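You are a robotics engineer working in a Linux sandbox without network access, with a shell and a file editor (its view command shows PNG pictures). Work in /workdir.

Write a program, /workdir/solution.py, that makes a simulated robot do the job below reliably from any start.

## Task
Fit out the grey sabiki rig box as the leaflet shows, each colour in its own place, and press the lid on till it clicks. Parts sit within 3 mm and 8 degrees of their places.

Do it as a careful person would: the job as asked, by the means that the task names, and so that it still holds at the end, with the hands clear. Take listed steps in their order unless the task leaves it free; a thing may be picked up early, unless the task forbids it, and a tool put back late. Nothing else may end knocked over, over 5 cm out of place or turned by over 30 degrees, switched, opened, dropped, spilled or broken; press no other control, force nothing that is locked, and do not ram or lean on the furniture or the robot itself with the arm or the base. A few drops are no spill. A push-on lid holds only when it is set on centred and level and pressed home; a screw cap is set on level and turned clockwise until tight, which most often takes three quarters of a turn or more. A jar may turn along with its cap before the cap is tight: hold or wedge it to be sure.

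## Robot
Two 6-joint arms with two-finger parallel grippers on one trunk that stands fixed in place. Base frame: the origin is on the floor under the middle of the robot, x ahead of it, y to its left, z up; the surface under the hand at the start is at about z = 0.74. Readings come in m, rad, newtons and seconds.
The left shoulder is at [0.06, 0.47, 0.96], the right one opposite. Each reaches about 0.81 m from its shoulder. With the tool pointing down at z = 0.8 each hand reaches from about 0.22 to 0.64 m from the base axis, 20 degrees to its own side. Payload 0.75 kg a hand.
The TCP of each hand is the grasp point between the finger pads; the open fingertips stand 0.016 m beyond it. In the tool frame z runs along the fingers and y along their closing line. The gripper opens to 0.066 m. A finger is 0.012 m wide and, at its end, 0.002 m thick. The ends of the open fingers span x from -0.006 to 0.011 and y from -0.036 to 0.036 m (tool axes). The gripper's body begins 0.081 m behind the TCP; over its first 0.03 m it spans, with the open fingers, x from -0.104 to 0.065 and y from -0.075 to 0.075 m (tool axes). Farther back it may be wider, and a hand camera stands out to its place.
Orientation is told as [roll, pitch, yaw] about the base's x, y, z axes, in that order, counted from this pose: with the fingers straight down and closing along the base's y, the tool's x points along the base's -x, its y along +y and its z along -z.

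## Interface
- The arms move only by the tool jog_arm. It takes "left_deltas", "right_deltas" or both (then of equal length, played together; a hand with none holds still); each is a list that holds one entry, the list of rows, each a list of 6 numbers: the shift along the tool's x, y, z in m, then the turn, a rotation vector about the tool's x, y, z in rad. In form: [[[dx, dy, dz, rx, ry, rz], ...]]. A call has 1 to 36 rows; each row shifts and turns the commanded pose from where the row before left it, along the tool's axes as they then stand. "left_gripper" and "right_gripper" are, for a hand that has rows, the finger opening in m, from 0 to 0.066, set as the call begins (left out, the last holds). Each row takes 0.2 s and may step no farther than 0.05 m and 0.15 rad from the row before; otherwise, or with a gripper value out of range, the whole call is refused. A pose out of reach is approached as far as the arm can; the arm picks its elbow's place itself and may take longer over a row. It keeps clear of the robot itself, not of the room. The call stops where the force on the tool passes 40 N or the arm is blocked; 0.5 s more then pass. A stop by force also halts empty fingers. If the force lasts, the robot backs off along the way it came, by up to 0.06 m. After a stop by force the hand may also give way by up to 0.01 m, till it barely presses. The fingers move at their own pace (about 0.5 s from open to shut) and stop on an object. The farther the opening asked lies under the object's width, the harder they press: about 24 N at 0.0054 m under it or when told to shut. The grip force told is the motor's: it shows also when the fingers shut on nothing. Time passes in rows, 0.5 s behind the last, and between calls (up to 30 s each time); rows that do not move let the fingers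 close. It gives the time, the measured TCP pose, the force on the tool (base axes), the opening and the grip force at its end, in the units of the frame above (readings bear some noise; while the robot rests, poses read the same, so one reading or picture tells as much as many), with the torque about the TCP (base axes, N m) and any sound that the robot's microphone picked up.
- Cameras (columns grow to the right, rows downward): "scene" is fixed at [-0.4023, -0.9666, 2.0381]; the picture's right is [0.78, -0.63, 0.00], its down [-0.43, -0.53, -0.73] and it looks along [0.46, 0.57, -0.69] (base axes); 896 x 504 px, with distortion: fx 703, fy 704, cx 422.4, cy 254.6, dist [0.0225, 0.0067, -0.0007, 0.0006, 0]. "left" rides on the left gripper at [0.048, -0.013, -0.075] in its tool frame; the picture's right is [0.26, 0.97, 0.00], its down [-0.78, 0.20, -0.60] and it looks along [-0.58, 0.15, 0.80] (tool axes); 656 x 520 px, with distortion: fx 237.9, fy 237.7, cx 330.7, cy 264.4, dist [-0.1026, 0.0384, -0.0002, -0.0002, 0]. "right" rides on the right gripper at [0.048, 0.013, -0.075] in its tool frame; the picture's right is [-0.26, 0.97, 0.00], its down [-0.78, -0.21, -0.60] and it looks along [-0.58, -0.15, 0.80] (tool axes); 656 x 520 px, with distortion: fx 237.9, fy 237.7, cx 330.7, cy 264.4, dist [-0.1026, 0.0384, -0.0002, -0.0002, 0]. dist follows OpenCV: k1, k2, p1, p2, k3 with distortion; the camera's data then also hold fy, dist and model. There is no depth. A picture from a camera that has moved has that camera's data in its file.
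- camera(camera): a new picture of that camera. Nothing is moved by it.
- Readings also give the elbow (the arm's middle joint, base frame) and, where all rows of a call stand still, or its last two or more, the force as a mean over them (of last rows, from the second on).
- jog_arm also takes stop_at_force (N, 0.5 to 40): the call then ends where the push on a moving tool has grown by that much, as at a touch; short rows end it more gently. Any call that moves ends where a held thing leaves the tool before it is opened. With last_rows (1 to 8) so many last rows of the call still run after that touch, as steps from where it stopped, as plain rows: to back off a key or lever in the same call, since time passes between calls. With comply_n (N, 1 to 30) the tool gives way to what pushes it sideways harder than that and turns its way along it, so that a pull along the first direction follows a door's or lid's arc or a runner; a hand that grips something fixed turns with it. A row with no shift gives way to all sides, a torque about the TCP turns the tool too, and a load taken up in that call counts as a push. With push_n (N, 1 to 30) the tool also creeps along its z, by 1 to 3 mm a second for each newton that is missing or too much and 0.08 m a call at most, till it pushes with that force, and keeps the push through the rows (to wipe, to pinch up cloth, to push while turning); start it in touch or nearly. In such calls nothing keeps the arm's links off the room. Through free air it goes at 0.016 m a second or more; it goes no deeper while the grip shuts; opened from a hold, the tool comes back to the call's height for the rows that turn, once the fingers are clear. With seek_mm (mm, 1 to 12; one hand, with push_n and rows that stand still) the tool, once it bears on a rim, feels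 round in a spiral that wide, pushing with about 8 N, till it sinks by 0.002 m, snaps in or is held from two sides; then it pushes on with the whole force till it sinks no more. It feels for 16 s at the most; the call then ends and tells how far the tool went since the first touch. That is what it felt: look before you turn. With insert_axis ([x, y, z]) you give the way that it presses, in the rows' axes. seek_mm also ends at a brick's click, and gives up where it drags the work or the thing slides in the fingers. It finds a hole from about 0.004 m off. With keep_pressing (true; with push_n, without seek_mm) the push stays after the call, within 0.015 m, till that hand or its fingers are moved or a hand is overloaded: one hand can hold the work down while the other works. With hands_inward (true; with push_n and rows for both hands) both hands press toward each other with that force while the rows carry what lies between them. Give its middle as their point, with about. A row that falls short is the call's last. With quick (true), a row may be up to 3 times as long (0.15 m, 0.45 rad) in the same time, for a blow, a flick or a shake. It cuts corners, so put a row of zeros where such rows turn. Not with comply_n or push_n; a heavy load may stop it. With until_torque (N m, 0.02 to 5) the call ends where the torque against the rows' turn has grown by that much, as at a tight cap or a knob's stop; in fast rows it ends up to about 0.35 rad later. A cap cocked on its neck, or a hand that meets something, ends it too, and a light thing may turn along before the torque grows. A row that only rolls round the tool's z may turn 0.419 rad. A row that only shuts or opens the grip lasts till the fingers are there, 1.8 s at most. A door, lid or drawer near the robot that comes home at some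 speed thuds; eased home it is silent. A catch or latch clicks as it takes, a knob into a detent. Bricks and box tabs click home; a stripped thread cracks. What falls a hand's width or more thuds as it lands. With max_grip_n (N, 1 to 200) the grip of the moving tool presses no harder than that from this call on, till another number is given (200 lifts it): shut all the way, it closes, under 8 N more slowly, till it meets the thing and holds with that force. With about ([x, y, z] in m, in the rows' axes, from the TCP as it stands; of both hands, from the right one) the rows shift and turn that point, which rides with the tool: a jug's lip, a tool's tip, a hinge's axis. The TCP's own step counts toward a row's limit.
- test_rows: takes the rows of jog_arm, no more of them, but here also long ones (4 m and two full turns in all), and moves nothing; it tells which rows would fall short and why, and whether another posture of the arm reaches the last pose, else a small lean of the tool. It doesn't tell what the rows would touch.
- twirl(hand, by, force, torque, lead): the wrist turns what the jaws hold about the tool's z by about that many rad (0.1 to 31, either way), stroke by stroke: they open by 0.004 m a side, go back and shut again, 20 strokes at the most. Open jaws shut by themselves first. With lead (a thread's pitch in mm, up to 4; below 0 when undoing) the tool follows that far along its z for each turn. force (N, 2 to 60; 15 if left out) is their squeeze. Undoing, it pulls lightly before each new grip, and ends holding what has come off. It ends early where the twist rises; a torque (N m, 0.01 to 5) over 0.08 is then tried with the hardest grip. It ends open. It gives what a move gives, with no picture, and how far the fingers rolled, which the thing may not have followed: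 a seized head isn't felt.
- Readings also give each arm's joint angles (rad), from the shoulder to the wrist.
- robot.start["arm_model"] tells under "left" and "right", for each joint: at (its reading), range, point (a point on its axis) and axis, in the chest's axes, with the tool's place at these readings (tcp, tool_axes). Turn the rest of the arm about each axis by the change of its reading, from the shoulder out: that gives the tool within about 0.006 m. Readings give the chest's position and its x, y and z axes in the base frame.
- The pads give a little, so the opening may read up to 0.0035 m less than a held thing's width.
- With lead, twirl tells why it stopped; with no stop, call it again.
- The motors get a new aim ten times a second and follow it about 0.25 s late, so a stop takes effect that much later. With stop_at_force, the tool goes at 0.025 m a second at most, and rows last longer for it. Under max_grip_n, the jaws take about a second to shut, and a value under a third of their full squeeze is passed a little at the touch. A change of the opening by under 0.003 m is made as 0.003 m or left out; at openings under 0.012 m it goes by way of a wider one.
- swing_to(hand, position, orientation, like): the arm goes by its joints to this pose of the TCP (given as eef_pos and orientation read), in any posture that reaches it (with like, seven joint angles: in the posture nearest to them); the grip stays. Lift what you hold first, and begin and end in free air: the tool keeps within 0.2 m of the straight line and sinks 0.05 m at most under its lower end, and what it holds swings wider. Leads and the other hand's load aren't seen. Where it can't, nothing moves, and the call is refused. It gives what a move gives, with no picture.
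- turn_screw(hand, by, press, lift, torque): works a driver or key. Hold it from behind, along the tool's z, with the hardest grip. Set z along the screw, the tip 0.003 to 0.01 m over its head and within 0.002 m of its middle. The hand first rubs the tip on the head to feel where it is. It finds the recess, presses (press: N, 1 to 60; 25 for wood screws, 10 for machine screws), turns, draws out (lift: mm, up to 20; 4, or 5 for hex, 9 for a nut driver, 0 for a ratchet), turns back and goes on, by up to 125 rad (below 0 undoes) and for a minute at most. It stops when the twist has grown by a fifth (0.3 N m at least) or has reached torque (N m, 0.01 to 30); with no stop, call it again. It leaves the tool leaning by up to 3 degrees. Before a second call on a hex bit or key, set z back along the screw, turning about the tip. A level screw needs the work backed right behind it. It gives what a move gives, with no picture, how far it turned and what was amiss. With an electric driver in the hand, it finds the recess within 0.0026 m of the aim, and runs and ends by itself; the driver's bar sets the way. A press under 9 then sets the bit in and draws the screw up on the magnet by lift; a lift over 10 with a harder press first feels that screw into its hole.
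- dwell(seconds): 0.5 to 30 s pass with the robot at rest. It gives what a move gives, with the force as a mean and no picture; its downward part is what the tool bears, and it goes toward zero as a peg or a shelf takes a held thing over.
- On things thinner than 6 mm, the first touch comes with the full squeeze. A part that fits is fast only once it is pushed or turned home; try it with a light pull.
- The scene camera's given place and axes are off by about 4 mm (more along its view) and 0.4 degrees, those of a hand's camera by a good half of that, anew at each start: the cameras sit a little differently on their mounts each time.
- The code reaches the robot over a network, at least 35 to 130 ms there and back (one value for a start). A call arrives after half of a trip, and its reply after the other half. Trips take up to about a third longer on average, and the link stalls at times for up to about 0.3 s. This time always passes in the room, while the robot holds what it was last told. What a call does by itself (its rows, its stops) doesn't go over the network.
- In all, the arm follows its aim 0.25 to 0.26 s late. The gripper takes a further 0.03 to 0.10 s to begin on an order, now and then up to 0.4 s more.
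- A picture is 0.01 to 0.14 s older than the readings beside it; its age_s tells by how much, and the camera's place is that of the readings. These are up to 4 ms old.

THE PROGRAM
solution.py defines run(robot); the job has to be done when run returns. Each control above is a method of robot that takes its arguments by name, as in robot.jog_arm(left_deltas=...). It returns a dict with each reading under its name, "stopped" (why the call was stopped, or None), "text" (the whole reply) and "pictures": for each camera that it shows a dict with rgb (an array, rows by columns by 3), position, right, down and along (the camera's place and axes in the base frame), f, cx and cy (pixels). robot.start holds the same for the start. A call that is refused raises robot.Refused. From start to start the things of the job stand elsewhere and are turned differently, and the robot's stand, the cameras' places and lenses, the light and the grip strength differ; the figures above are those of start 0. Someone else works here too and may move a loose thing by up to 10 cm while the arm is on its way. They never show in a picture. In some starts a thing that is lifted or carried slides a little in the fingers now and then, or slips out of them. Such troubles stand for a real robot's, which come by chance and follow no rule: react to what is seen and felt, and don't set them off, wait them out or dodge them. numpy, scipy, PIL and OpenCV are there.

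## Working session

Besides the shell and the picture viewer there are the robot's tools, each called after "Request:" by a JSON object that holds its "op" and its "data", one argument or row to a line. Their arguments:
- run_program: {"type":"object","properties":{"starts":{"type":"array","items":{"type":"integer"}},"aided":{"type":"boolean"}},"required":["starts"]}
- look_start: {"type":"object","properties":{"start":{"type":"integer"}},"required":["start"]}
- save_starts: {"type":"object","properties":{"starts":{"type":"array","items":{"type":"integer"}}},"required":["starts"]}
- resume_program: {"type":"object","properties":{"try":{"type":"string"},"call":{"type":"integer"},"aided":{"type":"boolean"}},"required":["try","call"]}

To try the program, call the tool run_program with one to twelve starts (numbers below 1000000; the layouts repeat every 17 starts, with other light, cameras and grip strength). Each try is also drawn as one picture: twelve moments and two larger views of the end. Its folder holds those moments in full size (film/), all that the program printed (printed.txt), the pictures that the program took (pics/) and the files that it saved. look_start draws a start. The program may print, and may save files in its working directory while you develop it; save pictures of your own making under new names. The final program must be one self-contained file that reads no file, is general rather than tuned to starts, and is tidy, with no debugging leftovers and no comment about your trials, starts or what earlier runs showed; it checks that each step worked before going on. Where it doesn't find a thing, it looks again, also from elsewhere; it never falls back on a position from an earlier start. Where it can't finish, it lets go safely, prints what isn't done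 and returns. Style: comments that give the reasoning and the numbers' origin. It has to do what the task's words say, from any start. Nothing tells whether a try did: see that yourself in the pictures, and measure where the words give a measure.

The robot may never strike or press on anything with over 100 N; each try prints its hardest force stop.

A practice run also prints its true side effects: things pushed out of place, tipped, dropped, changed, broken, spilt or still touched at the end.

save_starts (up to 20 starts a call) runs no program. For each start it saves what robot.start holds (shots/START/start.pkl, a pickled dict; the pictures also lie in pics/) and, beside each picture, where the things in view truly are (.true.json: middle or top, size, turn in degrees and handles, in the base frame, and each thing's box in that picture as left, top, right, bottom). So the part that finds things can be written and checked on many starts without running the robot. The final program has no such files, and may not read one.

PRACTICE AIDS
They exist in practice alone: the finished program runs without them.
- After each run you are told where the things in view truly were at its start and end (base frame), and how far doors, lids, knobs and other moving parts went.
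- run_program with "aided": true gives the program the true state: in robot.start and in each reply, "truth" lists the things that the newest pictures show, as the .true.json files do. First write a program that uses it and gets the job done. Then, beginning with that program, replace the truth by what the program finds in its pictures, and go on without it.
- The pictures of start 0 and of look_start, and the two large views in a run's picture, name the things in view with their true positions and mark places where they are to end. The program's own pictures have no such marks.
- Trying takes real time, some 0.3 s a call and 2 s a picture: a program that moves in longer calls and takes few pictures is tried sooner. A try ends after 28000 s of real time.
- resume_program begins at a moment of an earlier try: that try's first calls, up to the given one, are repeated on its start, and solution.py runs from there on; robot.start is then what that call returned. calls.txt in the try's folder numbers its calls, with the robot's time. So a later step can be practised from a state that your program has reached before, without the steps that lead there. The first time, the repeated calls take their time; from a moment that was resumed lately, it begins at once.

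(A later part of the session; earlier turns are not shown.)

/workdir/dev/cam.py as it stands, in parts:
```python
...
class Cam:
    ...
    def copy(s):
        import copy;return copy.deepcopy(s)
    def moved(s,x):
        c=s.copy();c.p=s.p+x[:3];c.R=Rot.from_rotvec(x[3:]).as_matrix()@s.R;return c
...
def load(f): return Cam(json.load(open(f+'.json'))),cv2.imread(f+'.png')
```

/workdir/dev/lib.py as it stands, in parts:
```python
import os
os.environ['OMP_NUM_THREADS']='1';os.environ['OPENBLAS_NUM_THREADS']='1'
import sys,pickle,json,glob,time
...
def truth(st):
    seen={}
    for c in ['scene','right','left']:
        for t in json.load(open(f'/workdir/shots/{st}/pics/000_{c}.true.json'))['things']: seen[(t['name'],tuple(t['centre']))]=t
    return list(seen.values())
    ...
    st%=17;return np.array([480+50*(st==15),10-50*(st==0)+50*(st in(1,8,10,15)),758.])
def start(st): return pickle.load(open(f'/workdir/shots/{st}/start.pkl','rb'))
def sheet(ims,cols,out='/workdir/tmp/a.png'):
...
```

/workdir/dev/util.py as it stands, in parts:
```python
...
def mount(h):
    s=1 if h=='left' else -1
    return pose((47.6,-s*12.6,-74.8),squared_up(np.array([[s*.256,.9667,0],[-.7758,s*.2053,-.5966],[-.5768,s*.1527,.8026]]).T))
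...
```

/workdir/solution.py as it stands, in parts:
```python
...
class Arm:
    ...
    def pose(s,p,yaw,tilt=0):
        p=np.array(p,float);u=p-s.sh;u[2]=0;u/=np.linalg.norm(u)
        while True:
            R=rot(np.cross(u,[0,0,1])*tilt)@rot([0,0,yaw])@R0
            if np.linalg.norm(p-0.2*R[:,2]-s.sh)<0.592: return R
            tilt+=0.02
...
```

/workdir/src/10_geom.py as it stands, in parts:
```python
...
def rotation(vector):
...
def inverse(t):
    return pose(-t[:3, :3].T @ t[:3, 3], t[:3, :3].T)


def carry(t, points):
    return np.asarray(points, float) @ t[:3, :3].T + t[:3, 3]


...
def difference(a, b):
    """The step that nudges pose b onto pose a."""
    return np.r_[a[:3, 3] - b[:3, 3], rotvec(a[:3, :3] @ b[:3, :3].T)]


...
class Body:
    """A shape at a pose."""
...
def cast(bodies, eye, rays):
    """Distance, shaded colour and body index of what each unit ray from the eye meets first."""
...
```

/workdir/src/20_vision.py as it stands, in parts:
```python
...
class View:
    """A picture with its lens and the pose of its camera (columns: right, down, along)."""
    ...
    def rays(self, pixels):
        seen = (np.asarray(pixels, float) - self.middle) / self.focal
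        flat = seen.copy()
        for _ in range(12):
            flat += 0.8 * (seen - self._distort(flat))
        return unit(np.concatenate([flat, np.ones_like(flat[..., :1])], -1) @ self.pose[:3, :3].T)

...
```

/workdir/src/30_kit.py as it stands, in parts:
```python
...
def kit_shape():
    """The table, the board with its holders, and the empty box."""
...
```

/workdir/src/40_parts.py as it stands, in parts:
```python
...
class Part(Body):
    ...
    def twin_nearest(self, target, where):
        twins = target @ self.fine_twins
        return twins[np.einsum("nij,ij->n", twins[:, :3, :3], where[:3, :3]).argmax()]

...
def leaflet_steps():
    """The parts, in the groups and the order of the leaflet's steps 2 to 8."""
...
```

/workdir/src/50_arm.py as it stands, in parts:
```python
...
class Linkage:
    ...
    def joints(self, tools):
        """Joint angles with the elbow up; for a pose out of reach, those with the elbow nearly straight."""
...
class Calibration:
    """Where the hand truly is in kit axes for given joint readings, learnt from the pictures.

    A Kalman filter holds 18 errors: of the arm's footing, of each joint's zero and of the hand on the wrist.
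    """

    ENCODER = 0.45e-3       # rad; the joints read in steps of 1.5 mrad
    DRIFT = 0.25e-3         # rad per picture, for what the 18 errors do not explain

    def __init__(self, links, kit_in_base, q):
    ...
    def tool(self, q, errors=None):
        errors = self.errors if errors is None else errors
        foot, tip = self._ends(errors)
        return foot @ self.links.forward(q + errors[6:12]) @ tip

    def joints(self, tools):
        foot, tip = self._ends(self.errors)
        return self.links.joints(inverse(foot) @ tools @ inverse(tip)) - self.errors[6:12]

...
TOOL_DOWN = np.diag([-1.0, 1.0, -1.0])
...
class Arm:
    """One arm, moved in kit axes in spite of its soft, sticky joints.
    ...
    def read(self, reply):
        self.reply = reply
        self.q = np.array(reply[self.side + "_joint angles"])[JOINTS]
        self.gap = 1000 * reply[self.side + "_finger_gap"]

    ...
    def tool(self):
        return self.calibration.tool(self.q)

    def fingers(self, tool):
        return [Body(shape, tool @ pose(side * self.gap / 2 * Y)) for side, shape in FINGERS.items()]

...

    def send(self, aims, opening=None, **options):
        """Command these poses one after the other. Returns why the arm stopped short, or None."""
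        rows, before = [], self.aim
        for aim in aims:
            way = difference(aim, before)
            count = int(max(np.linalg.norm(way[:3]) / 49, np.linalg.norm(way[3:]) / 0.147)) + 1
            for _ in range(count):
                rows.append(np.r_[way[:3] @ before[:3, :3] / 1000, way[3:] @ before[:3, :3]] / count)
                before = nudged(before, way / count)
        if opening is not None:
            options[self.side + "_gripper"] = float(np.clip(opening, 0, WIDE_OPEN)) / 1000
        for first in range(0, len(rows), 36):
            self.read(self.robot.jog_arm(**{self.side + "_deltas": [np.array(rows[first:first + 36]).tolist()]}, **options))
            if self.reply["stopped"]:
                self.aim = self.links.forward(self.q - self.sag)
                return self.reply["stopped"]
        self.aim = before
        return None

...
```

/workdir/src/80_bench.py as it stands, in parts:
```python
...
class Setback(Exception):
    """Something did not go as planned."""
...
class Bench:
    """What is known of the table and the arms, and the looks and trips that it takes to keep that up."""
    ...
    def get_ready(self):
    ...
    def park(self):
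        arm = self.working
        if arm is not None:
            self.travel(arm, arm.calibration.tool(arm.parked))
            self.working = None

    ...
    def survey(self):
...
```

```bash
cd /workdir; cat > dev/hooks.py <<'E'


# ================================================================== development only
import pickle as _pk, time as _tm, traceback as _tb
np.set_printoptions(suppress=True, linewidth=220, precision=2)
_LOG = open('log.txt', 'w'); _REC = {'looks': [], 'sends': []}; _ST = {'n': 0, 't': 0, 'truth': {}, 'bench': None}
def log(*a):
    print('%4d %6.1f' % (_ST['n'], _ST['t']), *a, file=_LOG, flush=True)
def _dump():
    _pk.dump(_REC, open('rec.pkl', 'wb'))
def _fmt(d): return '(%s | %s)' % (' '.join('%.1f' % x for x in d[:3]), ' '.join('%.1f' % x for x in d[3:] / DEG))
class _Proxy:
    def __init__(s, r):
        s._r = r; s.start = r.start; s.Refused = r.Refused; s._see(r.start)
    def _see(s, rep):
        _ST['t'] = rep.get('t', _ST['t'])
        tr = rep.get('truth') or []
        for t in (tr['things'] if isinstance(tr, dict) else tr):
            _ST['truth'][t['name']] = t
    def __getattr__(s, k):
        def f(**kw):
            rep = getattr(s._r, k)(**kw); _ST['n'] += 1; s._see(rep)
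            if rep.get('stopped'): log('STOPPED', rep['stopped'])
            if k not in _ST: _ST[k] = 1; log('first', k, list(rep), rep.get('text'))
            for line in rep.get('text', '').split('\n'):
                if any(w in line for w in ('sound', 'click', 'thud', 'heard', 'crack')): log('SOUND', line)
            return rep
        return f
def _wrap(cls, name, after):
    old = getattr(cls, name) if cls else globals()[name]
    def new(*a, **k):
        r = old(*a, **k); after(r, *a, **k); return r
    if cls: setattr(cls, name, new)
    else: globals()[name] = new
_send = Arm.send
def _send2(s, aims, opening=None, **o):
    q0, a0, t0 = s.q.copy(), s.aim.copy(), _ST['t']
    r = _send(s, aims, opening, **o)
    _REC['sends'].append(dict(n=_ST['n'], side=s.side, q0=q0, a0=a0, aims=np.array(aims), q=s.q.copy(), sag=s.sag.copy(), t0=t0, t=_ST['t'], o=o, opening=opening, load=s.load and s.load.name,
                              reply={k: v for k, v in s.reply.items() if k not in ('pictures', 'truth')}))
    return r
Arm.send = _send2
def _after_shift(r, s, goal, *a, **k):
    log('    shift', s.side[0], 'at', s.tool[:3, 3].round(1), 'off', _fmt(difference(s.tool, goal)), 'lag', (1e3 * (s.q - s.links.joints(s.aim))).round().astype(int), 'F', s.reply[s.side + '_force'], 'T' if k.get('touching') else '')
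_wrap(Arm, 'shift', _after_shift)
_wrap(Arm, 'set_fingers', lambda r, s, o, **k: log('    fingers', s.side[0], '%.1f -> %.1f' % (o, s.gap), 'N', s.reply[s.side + '_finger_force'], k))
_wrap(Bench, 'travel', lambda r, b, s, goal, *a, **k: log('  travel', s.side[0], goal[:3, 3].round(), 'z', goal[:3, 2], 'q', s.q, 'off', _fmt(difference(s.tool, goal)), 'gap %.1f' % s.gap))
_look = Bench.look
def _look2(b, arm):
    T0 = arm.tool; v = _look(b, arm)
    log('   look', arm.side[0], 'score %.2f' % v.score, 'news', _fmt(difference(arm.tool, T0)))
    v.rec = dict(n=_ST['n'], side=arm.side, pose=v.pose, tool=arm.tool, gap=arm.gap, load=arm.load and arm.load.name, in_hand=arm.in_hand, score=v.score,
                 parts=[(p.name, p.pose) for p in b.parts], easel=[f.pose for f in b.fixtures[1:]], mount=arm.mount, q=arm.q.copy())
    _REC['looks'].append(v.rec)
    return v
Bench.look = _look2
_fb = fit_body; _FB = []
def fit_body(*a, **k):
    m = _fb(*a, **k); _FB.append('%.2f/%d' % (m.score, m.count)); return m
_see = Bench.see
def _see2(b, v, p, *c, **k):
    P = p.pose; _FB.clear(); r = _see(b, v, p, *c, **k)
    log('   see', p.name, r, *_FB, 'moved', _fmt(difference(p.pose, P)), 'at', p.pose[:3, 3].round(1))
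    if hasattr(v, 'rec'): v.rec['parts'] = [(p.name, p.pose) for p in b.parts]
    return r
Bench.see = _see2
_sl = Bench.see_load
def _sl2(b, arm, v):
    P = arm.in_hand; _FB.clear(); r = _sl(b, arm, v)
    log('   load', r, *_FB, 'moved(tool)', _fmt(difference(arm.in_hand, P)), 'at', (arm.tool @ arm.in_hand)[:3, 3].round(1)); v.rec['in_hand'] = arm.in_hand
    return r
Bench.see_load = _sl2
_wrap(Bench, 'fit_mount', lambda r, b, arm: log('mount', arm.side, arm.mount[:3, 3]))
_wrap(Bench, 'sort_winders', lambda r, b, v: log('winders', r, [(p.name[:3], int(p.pose[1, 3])) for p in b.parts if 'winder' in p.name]))
_wrap(Route, 'pick', lambda r, s, *a: log(' pick', s.part.name, r and (r[0].side, r[1], s.part.widths[r[1]]), 'cost %.2f' % s.cost))
_wrap(Route, 'berth_for', lambda r, s, *a: log(' berth', r and (r[0].pose[:3, 3].round(1), r[1])))
_wrap(Setting, 'slide', lambda r, s, o, *a, **k: log('   slide', _fmt(o), r, 'part off', _fmt(difference(s.arm.tool @ s.arm.in_hand, s.target))))
_wrap(Setting, 'line_up', lambda r, s: log('  lined up', r, 'part off', _fmt(difference(s.arm.tool @ s.arm.in_hand, s.target))))
def _after_fit(r, b, p, *a):
    log('== FIT', p.name, r, None if p.pose is None else _fmt(difference(p.pose, p.twin_nearest(p.place, p.pose)))); _dump()
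_wrap(None, 'fit', _after_fit)
_print = print
def print(*a, **k):
    _print(*a, **k)
    if 'file' not in k: log('PRINT', *a)
def true_find(b, part, view=None):
    T = _ST['truth']
    if part.name == 'lid': part.pose = pose((-25, -255, 23)); return
    if part.name not in T: raise Setback('no truth')
    ref = _ST['origin']; t = T[part.name]
    R = rotation(Z * (t['yaw'] + 90) * DEG)
    if t['tilt'] > 45: R = rotation(Z * t['yaw'] * DEG) @ rotation(X * np.pi / 2)
    part.pose = pose(1000 * np.array(t['centre']) - ref, R)
_run = run
def run(robot):
    robot = _Proxy(robot)
    key = tuple(robot.start['left_eef_pos']); st = _STARTS.get(key); _ST['start'] = st
    if st is not None: _ST['origin'] = np.array([480 + 50 * (st == 15), 10 - 50 * (st == 0) + 50 * (st in (1, 8, 10, 15)), 758.])
    try:
        globals().get('experiment', _run)(robot)
    except Exception:
        log(_tb.format_exc()); _print(_tb.format_exc()[-600:])
    finally:
        log('END'); _dump()
E
cat > dev/build.py <<'E'
import sys,glob,pickle
src=''.join(open(f).read().rstrip('\n')+'\n\n\n' for f in sorted(glob.glob('/workdir/src/*.py'))).rstrip('\n')+'\n'
if len(sys.argv)>1:
    S={tuple(pickle.load(open(f'/workdir/shots/{i}/start.pkl','rb'))['left_eef_pos']):i for i in range(17)}
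    src+=f'\n_STARTS={S!r}\n'+open('/workdir/dev/hooks.py').read()
    for f in sys.argv[2:]: src+='\n'+open(f).read()
open('/workdir/solution.py','w').write(src);compile(src,'solution.py','exec');print(len(src.split('\n')),'lines')
E
cat > dev/fake.py <<'E'
# crude stand-in for the simulator: play model, no contacts
import os,sys
os.environ['OMP_NUM_THREADS']='1'
st=int(sys.argv[1]);os.makedirs('/workdir/tmp/fake/pics',exist_ok=True);os.chdir('/workdir/tmp/fake')
exec(compile(open('/workdir/solution.py').read(),'/workdir/solution.py','exec'))
import json,pickle
def truth(st):
    seen={}
    for c in ['scene','right','left']:
        for t in json.load(open(f'/workdir/shots/{st}/pics/000_{c}.true.json'))['things']: seen[t['name']]=t
    return list(seen.values())
class Fake:
    class Refused(Exception): pass
    def __init__(s):
        s.start=pickle.load(open(f'/workdir/shots/{st}/start.pkl','rb'));s.start['truth']=truth(st);s.t=0;s.n=0
        o=np.array([480+50*(st==15),10-50*(st==0)+50*(st in(1,8,10,15)),758.]);s.A={};rng=np.random.default_rng(1)
        for h in('left','right'):
            a=Arm(s,h);a.calibration=c=Calibration(a.links,pose(o),a.q);c.errors=rng.multivariate_normal(np.zeros(18),c.cov*.5);a.sag=a.sag+rng.normal(size=6)*.002;s.A[h]=a
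        s.kit=Body(kit_shape());s.P=[p for g in leaflet_steps() for p in g];T={t['name']:t for t in s.start['truth']}
        for p in s.P:
            if p.name=='lid': p.pose=pose((-25,-255,23))
            elif 'winder' in p.name: p.pose=p.homes[['yellow','blue','red','purple','green','orange','teal'].index(p.name.split()[0])].pose
            elif p.homes: p.pose=p.homes[0].pose
            else:
                t=T[p.name];R=rotation(Z*(t['yaw']+90)*DEG)
                if t['tilt']>45: R=rotation(Z*t['yaw']*DEG)@rotation(X*np.pi/2)
                p.pose=pose(np.array(t['centre'])*1000-o,R)
    def rep(s):
        r=dict(t=s.t,stopped=None,text='');s.n+=1
        for h,a in s.A.items():
            r[h+'_joint angles']=np.insert(np.round(a.q/.0015)*.0015,2,0).tolist();r[h+'_finger_gap']=a.gap/1000;r[h+'_force']=[0,0,0];r[h+'_finger_force']=0
        return r
    def go(s,a):
        c=a.links.joints(a.aim)+a.sag;a.q=a.q.clip(c-a.PLAY*.9,c+a.PLAY*.9)
        if a.load: a.load.pose=a.tool@a.in_hand
    def swing_to(s,hand,position,orientation,like):
        a=s.A[hand];a.aim=pose(1000*np.array(position),Rotation.from_euler('xyz',orientation).as_matrix()@TOOL_DOWN);s.go(a);s.t+=2;return s.rep()
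    def jog_arm(s,**k):
        h='left' if 'left_deltas' in k else 'right';a=s.A[h];g=k.get(h+'_gripper');rows=np.array(k[h+'_deltas'][0])
        assert 1<=len(rows)<=36 and np.linalg.norm(rows[:,:3],axis=1).max()<=.05 and np.linalg.norm(rows[:,3:],axis=1).max()<=.15
        if g is not None:
            a.gap=g*1000
            if g==0:
                ln=np.linspace(-30,30,301)
                for p in s.P:
                    pts=carry(inverse(p.pose)@a.tool,PAD+ln[:,None]*Y);ins=np.zeros(301,bool)
                    for so in p.shape.solids: ins|=(pts@so.normals.T<so.offsets).all(1)
                    if ins[130:170].any():
                        a.gap=np.ptp(ln[ins])-1;p.pose=pose(-a.tool[:3,1]*ln[ins].mean())@p.pose;a.load=p;a.in_hand=inverse(a.tool)@p.pose;break
            elif a.load: log('FAKE released',a.load.name,_fmt(difference(a.load.pose,a.load.twin_nearest(a.load.place,a.load.pose))));a.load=None
        for r in rows:
            a.aim=a.aim@pose(r[:3]*1000,rotation(r[3:]));s.go(a);s.t+=.2
        s.t+=.6;return s.rep()
    def camera(s,camera):
        r=s.rep();pic=dict(s.start['pictures'][camera])
        if camera!='scene':
            a=s.A[camera];v=View(pic);v.pose=a.tool@a.mount
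            if not hasattr(a,'rays'): v0=View(pic);v0.pose=np.eye(4);a.rays=v0.rays(np.stack(np.meshgrid(np.arange(328)*2+.5,np.arange(260)*2+.5),-1).reshape(-1,2))
            col=cast([s.kit]+s.P+a.fingers(a.tool),v.eye,a.rays@v.pose[:3,:3].T)[1].reshape(260,328,3)
            pic['rgb']=cv2.resize(col,(656,520)).clip(0,255).astype(np.uint8);cv2.imwrite('pics/%03d_%s.png'%(s.n,camera),pic['rgb'][:,:,::-1])
        r['pictures']={camera:pic};return r
run(Fake())
E
cat > dev/e1.py <<'E'
Bench.find=true_find
def experiment(robot):
    b=Bench(robot);b.get_ready();b.survey()
    for p in b.parts:
        if p.pose is None: b.find(p)
    for p in b.parts: fit(b,p)
    b.park()
E
python3 - <<'E'
p='/workdir/src/50_arm.py';s=open(p).read()
s=s.replace("    def send(self, aims, opening=None, **options):","    def send(self, aims, opening=None, **options):")
open(p,'w').write(s)
E
python3 dev/build.py dev dev/e1.py; (timeout 150 python3 dev/fake.py 13; cut -c1-200 tmp/fake/log.txt | head -90)
```

```text
1785 lines
   1    2.0 first swing_to ['t', 'stopped', 'text', 'left_joint angles', 'left_finger_gap', 'left_force', 'left_finger_force', 'right_joint angles', 'right_finger_gap', 'right_force', 'right_finger_fo
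   3    5.0 first jog_arm ['t', 'stopped', 'text', 'left_joint angles', 'left_finger_gap', 'left_force', 'left_finger_force', 'right_joint angles', 'right_finger_gap', 'right_force', 'right_finger_for
   3    5.0     fingers r 20.0 -> 20.0 N 0 {}
   4    5.0 first camera ['t', 'stopped', 'text', 'left_joint angles', 'left_finger_gap', 'left_force', 'left_finger_force', 'right_joint angles', 'right_finger_gap', 'right_force', 'right_finger_forc
   5    6.0     fingers r 66.0 -> 66.0 N 0 {}
   6    6.0 mount right [ 47.31  13.47 -74.72]
   7    7.0     fingers l 20.0 -> 20.0 N 0 {}
   9    8.0     fingers l 66.0 -> 66.0 N 0 {}
  10    8.0 mount left [ 48.2  -12.49 -75.2 ]
  11   10.6   travel l [-52. 212. 220.] z [ 0.  0. -1.] q [0.61 0.29 1.45 0.   1.4  0.61] off (0.2 1.0 -1.0 | 0.2 0.2 0.2) gap 66.0
  12   10.6    look l score 0.56 news (-10.7 -0.2 1.8 | 0.4 -0.6 -2.3)
  13   12.8   travel l [ 10. 262. 136.] z [ 0.17  0.   -0.98] q [ 0.46  0.4   1.59 -0.08  1.    0.54] off (0.1 0.7 0.0 | 0.0 0.0 0.1) gap 66.0
  14   12.8    look l score 0.49 news (1.1 0.1 -0.7 | 0.1 0.0 0.1)
  14   12.8 winders True [('pur', 253), ('blu', 185), ('tea', 355), ('gre', 287), ('yel', 151), ('ora', 321), ('red', 219)]
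  15   15.6   travel l [-181.  326.  242.] z [ 0.01  0.01 -1.  ] q [ 0.53 -0.25  2.04 -0.    1.35  0.53] off (-0.7 0.0 0.9 | -0.1 -0.1 0.0) gap 66.0
  16   17.8   travel r [ -88. -263.  220.] z [ 0.  0. -1.] q [ 0.59  0.11  1.69 -0.    1.34  0.59] off (-0.3 0.4 -0.2 | 0.0 0.0 0.1) gap 66.0
  17   17.8    look r score 0.66 news (-9.5 -1.1 -15.3 | 1.2 -7.4 -4.1)
  18   20.2   travel r [   8. -263.  225.] z [ 0.17  0.   -0.98] q [ 0.48  0.41  1.2  -0.03  1.49  0.41] off (0.3 -0.5 0.9 | -0.0 -0.1 -0.0) gap 66.0
  19   20.2    look r score 0.67 news (-2.1 -1.8 -1.1 | 0.1 0.2 -0.1)
  20   23.0   travel r [  20. -233.  199.] z [ 0.64  0.   -0.77] q [ 0.64  0.25  1.68 -0.49  0.81  0.84] off (-0.4 0.2 -1.2 | -0.1 0.1 0.1) gap 66.0
  21   23.0    look r score 0.74 news (0.9 -0.4 1.7 | -0.1 -0.1 -0.1)
  22   25.4   travel r [  5. -43. 199.] z [ 0.64  0.   -0.77] q [ 0.95  0.72  0.92 -0.52  1.22  0.97] off (0.0 0.1 0.0 | 0.0 0.0 -0.0) gap 66.0
  23   25.4    look r score 0.82 news (3.4 0.5 3.4 | 0.0 -0.2 -0.2)
  24   27.8   travel r [-136.  -13.  225.] z [ 0.26  0.   -0.97] q [ 1.08  0.69  0.76 -0.16  1.68  0.97] off (0.0 0.0 0.3 | 0.1 0.0 -0.1) gap 66.0
  25   27.8    look r score 0.63 news (0.8 0.9 0.2 | 0.2 0.1 0.1)
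  25   27.8  pick sinker rack ('left', np.int64(0), np.float64(29.8)) cost 0.03
  26   31.2   travel r [-183. -335.  219.] z [ 0.13  0.01 -0.99] q [ 0.53 -0.25  2.04 -0.    1.35  0.53] off (-0.8 -0.5 0.5 | 0.0 -0.0 -0.0) gap 66.0
  27   35.6   travel l [-140.   71.   74.] z [ 0.  0. -1.] q [ 0.94  0.6   1.46  0.01  1.08 -0.59] off (-0.1 0.5 -1.9 | 0.1 0.1 0.1) gap 43.8
  28   35.6    look l score 0.74 news (-3.1 4.5 -0.4 | -0.0 -0.0 0.0)
  28   35.6    see sinker rack True 0.83/365 0.83/365 moved (-0.2 0.1 0.1 | 0.4 0.8 -0.0) at [-140.2   75.1   15.1]
  29   37.0     shift l at [-139.3   70.7   51.3] off (0.5 -0.5 0.4 | 0.4 -0.2 0.1) lag [-5 -7  5  4 11  5] F [0, 0, 0] 
  30   37.0    look l score 0.75 news (-0.3 0.0 -0.7 | 0.1 0.0 0.0)
  30   37.0    see sinker rack True 0.88/355 0.88/355 moved (-0.0 -0.2 -0.1 | -0.3 -0.2 0.0) at [-140.2   74.9   15. ]
  31   38.4     shift l at [-140.3   71.8   35.6] off (-0.4 0.8 -0.9 | 0.1 -0.5 0.1) lag [ -5  -6 -11   4  11   5] F [0, 0, 0] T
  32   39.4     fingers l 0.0 -> 28.6 N 0 {'max_grip_n': 200}
  33   39.4    look l score 0.75 news (0.0 -0.0 0.3 | -0.1 -0.0 -0.0)
  33   39.4    see sinker rack True 0.88/323 moved (-0.3 0.1 -0.1 | -0.0 -0.2 0.0) at [-140.5   75.    14.9]
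  34   41.0     shift l at [-140.3   71.7   55. ] off (0.0 -0.0 1.2 | -0.0 -0.0 0.0) lag [-5 24  5  4  3  5] F [0, 0, 0] T
  34   41.0  berth (array([-31.5,  58. ,  17. ]), np.True_)
  35   45.0   travel l [-29.  55.  76.] z [ 0.  0. -1.] q [ 0.8   0.95  0.8   0.01  1.4  -0.74] off (0.0 0.9 -1.1 | 0.2 0.1 0.1) gap 28.6
  36   45.0    look l score 0.72 news (0.2 -1.0 0.4 | -0.1 0.0 -0.0)
  36   45.0    load True 0.90/323 0.90/323 moved(tool) (-0.0 -0.1 0.0 | 0.1 -0.0 0.1) at [-29.2  57.9  54.8]
  37   46.2     shift l at [-29.3  55.1  62.1] off (-0.1 0.3 -0.4 | 0.0 0.1 -0.0) lag [  1  -7 -11   3  10   5] F [0, 0, 0] 
  38   46.2    look l score 0.71 news (-0.1 0.1 -0.2 | 0.0 0.1 0.0)
  38   46.2    load True 0.90/323 0.90/323 moved(tool) (0.0 -0.0 -0.0 | 0.0 0.0 -0.0) at [-29.6  58.4  40.9]
  38   46.2   lined up True part off (1.9 0.4 23.9 | 0.1 0.2 -0.0)
  39   47.4     shift l at [-29.7  54.2  56.4] off (-0.5 -0.6 -0.1 | 0.1 0.2 -0.0) lag [ -5  -6 -12   3  11   0] F [0, 0, 0] T
  39   47.4    slide (2.2 0.0 18.5 | 0.0 0.0 0.0) True part off (1.7 -0.5 18.4 | 0.1 0.2 -0.0)
  40   48.6     shift l at [-33.7  53.9  56.1] off (-0.5 -0.9 1.7 | -0.1 -0.1 -0.1) lag [ -4  24 -11   5  10  -1] F [0, 0, 0] T
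  40   48.6    slide (-1.8 0.0 16.5 | 0.0 0.0 0.0) True part off (-2.2 -0.9 18.2 | -0.1 -0.1 -0.1)
  41   50.0     shift l at [-33.5  55.1  47.6] off (-0.3 0.2 -0.4 | 0.1 0.1 -0.0) lag [  1  -6 -11   5  11  -1] F [0, 0, 0] T
  41   50.0    slide (-1.8 0.0 10.0 | 0.0 0.0 0.0) True part off (-2.1 0.3 9.6 | 0.1 0.1 -0.0)
  42   51.4     shift l at [-31.7  54.4  41.6] off (-0.3 -0.4 0.1 | 0.0 0.0 -0.1) lag [ 2 -6  6  5 11  4] F [0, 0, 0] T
  42   51.4    slide (0.0 0.0 3.5 | 0.0 0.0 0.0) True part off (-0.3 -0.4 3.6 | 0.0 0.0 -0.1)
  42   51.4 FAKE released sinker rack (0.3 -0.0 3.8 | -0.1 -0.2 -0.0)
  43   52.4     fingers l 43.8 -> 43.8 N 0 {}
  44   54.0     shift l at [-31.2  53.8  65.3] off (0.5 -0.7 2.6 | -0.2 -0.2 -0.0) lag [ 2 24  4  5  3  4] F [0, 0, 0] T
  45   54.0    look l score 0.69 news (0.0 0.6 -0.3 | 0.1 -0.0 0.1)
  45   54.0    see sinker rack True 0.90/352 0.90/352 moved (0.0 -0.3 3.5 | -0.3 0.2 -0.1) at [-31.5  57.7  20.5]
  45   54.0  pick sinker rack ('left', np.int64(0), np.float64(29.8)) cost 0.04
  46   55.6   travel l [-31.  54.  79.] z [-0.   -0.01 -1.  ] q [ 0.8   0.93  0.81  0.02  1.4  -0.74] off (0.1 -0.1 0.7 | -0.0 -0.0 0.0) gap 43.8
  47   55.6    look l score 0.70 news (-0.2 -0.2 -0.2 | 0.0 -0.0 -0.0)
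  47   55.6    see sinker rack True 0.90/340 0.90/340 moved (0.1 0.0 0.1 | 0.0 -0.0 0.0) at [-31.4  57.7  20.6]
  48   57.0     shift l at [-31.7  54.3  56. ] off (-0.4 0.3 -0.5 | -0.3 -0.3 -0.1) lag [  2  -7 -11   3  11   5] F [0, 0, 0] 
  49   57.0    look l score 0.67 news (0.0 -0.1 0.1 | -0.0 -0.0 -0.0)
  49   57.0    see sinker rack True 0.89/353 0.89/353 moved (-0.1 0.1 0.1 | 0.1 0.3 -0.0) at [-31.5  57.8  20.8]
  50   58.4     shift l at [-31.9  54.6  42.4] off (-0.6 0.6 0.1 | 0.2 0.1 -0.1) lag [ 2 -6  5  3 11  5] F [0, 0, 0] T
  51   59.4     fingers l 0.0 -> 28.6 N 0 {'max_grip_n': 200}
  52   59.4    look l score 0.70 news (0.3 0.0 0.2 | -0.1 0.0 -0.0)
  52   59.4    see sinker rack True 0.89/323 moved (-0.2 0.0 -0.1 | -0.0 -0.4 0.1) at [-31.7  57.8  20.7]
  53   61.0     shift l at [-31.   53.7  63.2] off (0.6 -1.0 2.6 | -0.2 -0.2 -0.0) lag [ 2 23  5  3  2  0] F [0, 0, 0] T
  53   61.0  berth (array([-31.5,  58. ,  17. ]), np.True_)
  54   62.6   travel l [-29.  55.  77.] z [ 0.  0. -1.] q [ 0.8   0.94  0.8   0.01  1.41 -0.74] off (-0.2 -0.2 -0.1 | 0.0 0.1 -0.0) gap 28.6
  55   62.6    look l score 0.73 news (0.4 -0.1 0.4 | -0.0 -0.1 0.0)
  55   62.6    load True 0.91/323 0.91/323 moved(tool) (0.0 0.1 -0.0 | -0.4 0.0 -0.2) at [-29.1  57.7  55.8]
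  56   63.8     shift l at [-29.7  54.5  62.7] off (-0.4 -0.3 -0.7 | -0.0 0.0 -0.0) lag [  2  -7 -11   4  10   5] F [0, 0, 0] 
  57   64.8     shift l at [-28.1  54.5  66.1] off (1.1 -0.3 2.8 | -0.2 -0.3 0.0) lag [ 1 23  5  5  2  5] F [0, 0, 0] 
  58   65.8     shift l at [-29.8  55.   61.8] off (-0.6 0.3 -1.5 | 0.2 0.1 -0.0) lag [ -4  -7 -11   3   2   5] F [0, 0, 0] 
  59   66.8     shift l at [-28.5  54.4  65.3] off (0.8 -0.3 1.9 | -0.2 -0.1 0.1) lag [ 1 23  5  4  2  5] F [0, 0, 0] 
  60   67.8     shift l at [-30.2  55.   61. ] off (-0.9 0.3 -2.4 | 0.2 0.2 -0.0) lag [ -4  -6 -11   6   2   5] F [0, 0, 0] 
  61   67.8    look l score 0.73 news (0.2 0.5 -0.0 | 0.0 0.0 -0.0)
  61   67.8    load True 0.90/323 0.90/323 moved(tool) (-0.0 0.1 0.0 | -0.2 -0.0 0.0) at [-30.1  58.9  39.1]
  62   68.8     shift l at [-29.   54.8  63.2] off (0.2 0.1 -0.2 | 0.0 0.0 0.1) lag [ 2 -6  5  3  3  5] F [0, 0, 0] 
  63   68.8    look l score 0.72 news (-0.0 -0.0 0.0 | 0.0 0.0 -0.0)
  63   68.8    load True 0.91/323 0.91/323 moved(tool) (0.0 0.0 -0.0 | -0.1 0.0 -0.0) at [-29.1  58.1  41.3]
  63   68.8   lined up True part off (2.4 0.1 24.3 | 0.1 -0.1 0.1)
  64   70.0     shift l at [-34.   60.2  58.8] off (-4.8 5.4 1.4 | 1.0 0.8 -0.0) lag [  2  23 -10   3  11   4] F [0, 0, 0] T
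  64   70.0    slide (2.2 0.0 18.5 | 0.0 0.0 0.0) True part off (-2.9 5.8 20.0 | 1.0 0.8 -0.0)
  65   71.4     shift l at [-38.1  59.6  56.8] off (-4.9 4.8 1.5 | 1.0 0.7 0.1) lag [ -5  24 -11   3  10   0] F [0, 0, 0] T
  65   71.4    slide (-1.8 0.0 16.5 | 0.0 0.0 0.0) True part off (-7.0 5.2 18.0 | 1.0 0.7 0.1)
```

```bash
cd /workdir; ls runs/008_start13 runs/007_start13; cat tmp/a.py; cut -c1-180 runs/008_start13/printed.txt | head -90; tail -5 tmp/fake/log.txt | cut -c1-200
```

```text
runs/007_start13:
calls.txt
film
film.png
log.pkl
pics
printed.txt
solution.py

runs/008_start13:
calls.txt
film
film.png
log.pkl
pics
printed.txt
solution.py
import pickle,numpy as np,itertools,sys
exec(open('dev/kin.py').read())
L=pickle.load(open(f'runs/008_start13/log.pkl','rb'));S=pickle.load(open(f'shots/13/start.pkl','rb'))
k=Kin(S,'right')
Q=np.array([np.array(r['right_joint angles'])[IDX] for r in L]);QC=np.array([k.ik(*r['cmd'][1:],q) for r,q in zip(L,Q)])
for a,b in((1,21),(21,41),(41,71),(71,86)):
  print(L[a]['tag'])
  for j in (range(6) if a<41 else [5]): print(j,' '.join('%3.0f'%x for x in np.diff(Q[a-1:b,j])*1000),'  lag',' '.join('%3.0f'%x for x in (Q-QC)[a:b,j]*1000))
 557  704.2    look r score 0.85 news (-0.4 0.2 -0.0 | -0.0 0.0 0.1)
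 557  704.2    see lid True 0.76/467 0.76/467 moved (0.8 0.6 -0.5 | -0.6 0.9 0.5) at [ 0.8  0.6 40.5]
 557  704.2 == FIT lid True (0.8 0.6 -0.5 | -0.6 0.9 0.5)
 558  708.6   travel r [-182. -335.  219.] z [ 0.12  0.02 -0.99] q [ 0.53 -0.25  2.04  0.    1.35  0.53] off (-0.1 -0.2 1.0 | 0.1 -0.1 -0.0) gap 26.6
 558  708.6 END
```

```bash
cd /workdir; sed -n '/^def run/,$p' runs/008_start13/solution.py; python3 tmp/a.py; grep FIT tmp/fake/log.txt | cut -c1-150
```

```text
def run(robot):
    R=Arm(robot,'right')
    R.at((.45,-.12,.87),0,0.2,pic=False,hold=2)
    def st(rows,tag,**k):
        rows=np.array(rows,float)
        r=robot.jog_arm(right_deltas=[rows.tolist()],**k)
        for row in rows:
            R.p=R.p+R.R@row[:3];R.R=R.R@rot(row[3:])
        r['cmd']=('right',R.p,R.R);r['tag']=tag;LOG.append(r)
    def trick(row,a=.03):
        row=np.array(row,float);Q=rot([0,0,-a])
        return [[0,0,0,0,0,a],list(Q@row[:3])+list(logr(Q@rot(row[3:])))]
    for i in range(20): st(trick([0,0,0,0,.0015,0]),'pitch trick')
    for i in range(20): st(trick([0,.0004,0,0,0,0]),'y trick')
    for s in (4,6,7,8,9,10,11,12,14,16,20):
        st([[0,0,0,0,0,.04]],'big');st([[0,0,0,0,0,s/1000]],'s%d'%s)
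    for i in range(8): st([[0,0,0,0,0,.04+.0013*i]],'big')
    for i in range(15): st([[0,0,0,0,0,.002]],'about',about=[0.05,0,0])
    pickle.dump(LOG,open('log.pkl','wb'))
pitch trick
0   0   0   0   0   0   0   0   0  -2   0   0   0   0   0   0  -2   0  -2   0   0   lag  -1  -1  -0   0   1   1   2   2   0   1   1   2   2   2   3   1   2   0   0   1
1   0   0   0   0   0   0   0   0   0  -2   0   0   2   0   0   0   0   0   0   0   lag   7   7   6   6   5   4   4   3   2  -0  -1  -2  -0  -1  -2  -2  -3  -4  -4  -5
2   2   0   0   0   2   0   0  -2   0   0   0   0  -4  -1  -2   0   0  -5  -4   0   lag  -8  -6  -5  -4  -0   1   2   1   3   4   5   7   4   4   4   5   6   3  -0   1
3   5   4  -5   3   2   2   3   2   2   0   0   3   0   0   2   2   3   2   2   0   lag   8  11   4   6   7   7   9  10  11   9   8  10   9   7   8   9  11  11  12  11
4   0   0   0   0   0   0   0   7   0   0   0   0  10   2   0   0   2   7   3  -3   lag   7   5   3   2  -0  -2  -4   2  -0  -2  -4  -6   3   3   1  -1  -0   5   6   1
5  -9  -3   8  -5   0  -3  -7   5  -2   2  -2  -7   7  -2  -7   4  -7   0   2   0   lag  -3  -5   4   0   1  -0  -6  -0  -1   2   1  -5   3   2  -4   2  -4  -3  -0   1
y trick
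0   0   0   0   0   0   0   0   0   0   0   2   0   0   2   0   2   0   0   1   0   lag   0  -0  -1  -2  -2  -3  -3  -4  -5  -5  -4  -4  -5  -4  -4  -3  -4  -4  -4  -4
1   0   0   2   0   0   1   0   0   4   0   0   0   3   0   0   0   0   2   2   0   lag  -6  -7  -5  -6  -7  -7  -7  -8  -5  -6  -7  -7  -5  -6  -7  -8  -8  -7  -6  -7
2  -3   0  -2   0  -2  -1   0  -2  -4   0   0  -1  -6   0   0  -3   0  -2  -3   0   lag  -0   1   1   2   2   2   4   4   1   3   4   5   1   2   4   2   4   3   2   4
3  -4   2   2  -6   4   0   2  -6   6  -2  -2   2   0   2  -4   0   0  -3   5  -4   lag   7   9  11   5  10  10  12   6  12  10   8  11  11  13   9   9   9   6  11   8
4   7  -4   5  -3   3  -5   2   3   4  -5   0   1   4  -2   0   5  -1   1   6  -4   lag   7   3   7   3   5  -0   1   3   6   1  -0  -0   3   0  -0   4   2   2   7   3
5   3  -3  -4  12   2  -7   0   7  -2  -5   5  -1   0  -2   3   2   0   9  -4  -1   lag   3  -1  -5   6   7  -0  -1   5   3  -3   1  -1  -1  -4  -2  -0  -1   7   3   1
big
5  27   6  35  15  35  11  38  12  39  10  37   9  38  19  37   9  40  14  36  23  35  24  35  42  47  35  51  47  45  49   lag -12 -10 -15  -6 -11  -7  -9  -5  -6  -5  -8  -9 -11  -3  -6  -9  -9  -9 -13  -6 -11  -7 -12 -11  -7 -16 -10  -9 -12 -12
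about
5   0   9   0   0   7   0   2   0   0  10   0   0   0   0   7   lag -14  -7  -9 -11  -6  -8  -8 -10 -12  -4  -6  -8 -10 -12  -7
  71   78.2 == FIT sinker rack True (0.0 0.2 0.9 | -0.2 0.1 -0.0)
  88  101.2 == FIT 16 mm sinker True (0.2 -0.4 0.1 | -0.4 0.3 0.0)
 114  130.0 == FIT 14 mm sinker True (0.5 0.4 -0.0 | -0.1 -0.9 -0.1)
 134  155.4 == FIT 12 mm sinker True (-0.3 -0.2 0.1 | -0.6 -0.0 -0.0)
 152  177.6 == FIT 10 mm sinker True (-0.5 -0.2 0.1 | -0.5 0.3 0.1)
 175  209.0 == FIT long divider True (0.0 -0.0 0.0 | -0.5 0.0 0.1)
 251  286.8 == FIT short divider True (0.1 -1.6 1.3 | 0.8 -0.1 -0.0)
 278  319.0 == FIT short divider True (-0.5 0.1 -0.8 | 0.5 0.3 -0.4)
 301  346.6 == FIT snap carton True (-0.1 -0.5 -2.1 | 0.1 1.1 -0.6)
 318  365.4 == FIT pink bead tube True (-0.4 -0.2 0.1 | -0.5 -0.0 0.0)
 335  387.4 == FIT green bead tube True (-0.4 -0.2 -0.6 | -0.7 0.4 0.0)
 383  464.4 == FIT purple winder True (-0.5 -0.5 -1.8 | -0.4 0.0 0.2)
 431  534.4 == FIT blue winder True (-0.0 0.1 -0.5 | 0.1 -0.1 -0.1)
 460  576.0 == FIT teal winder True (-0.1 -0.0 -0.6 | 0.0 0.4 0.0)
 477  598.4 == FIT green winder True (-0.1 0.3 -0.2 | 0.6 -0.0 -0.2)
 496  625.0 == FIT yellow winder True (-0.7 -0.1 0.3 | 0.5 -0.0 0.8)
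 514  647.8 == FIT orange winder True (-0.5 0.2 -0.5 | 0.3 -0.0 0.3)
 535  672.4 == FIT red winder True (-0.6 0.2 -1.5 | 0.3 -0.1 0.4)
 557  704.2 == FIT lid True (0.8 0.6 -0.5 | -0.6 0.9 0.5)
```

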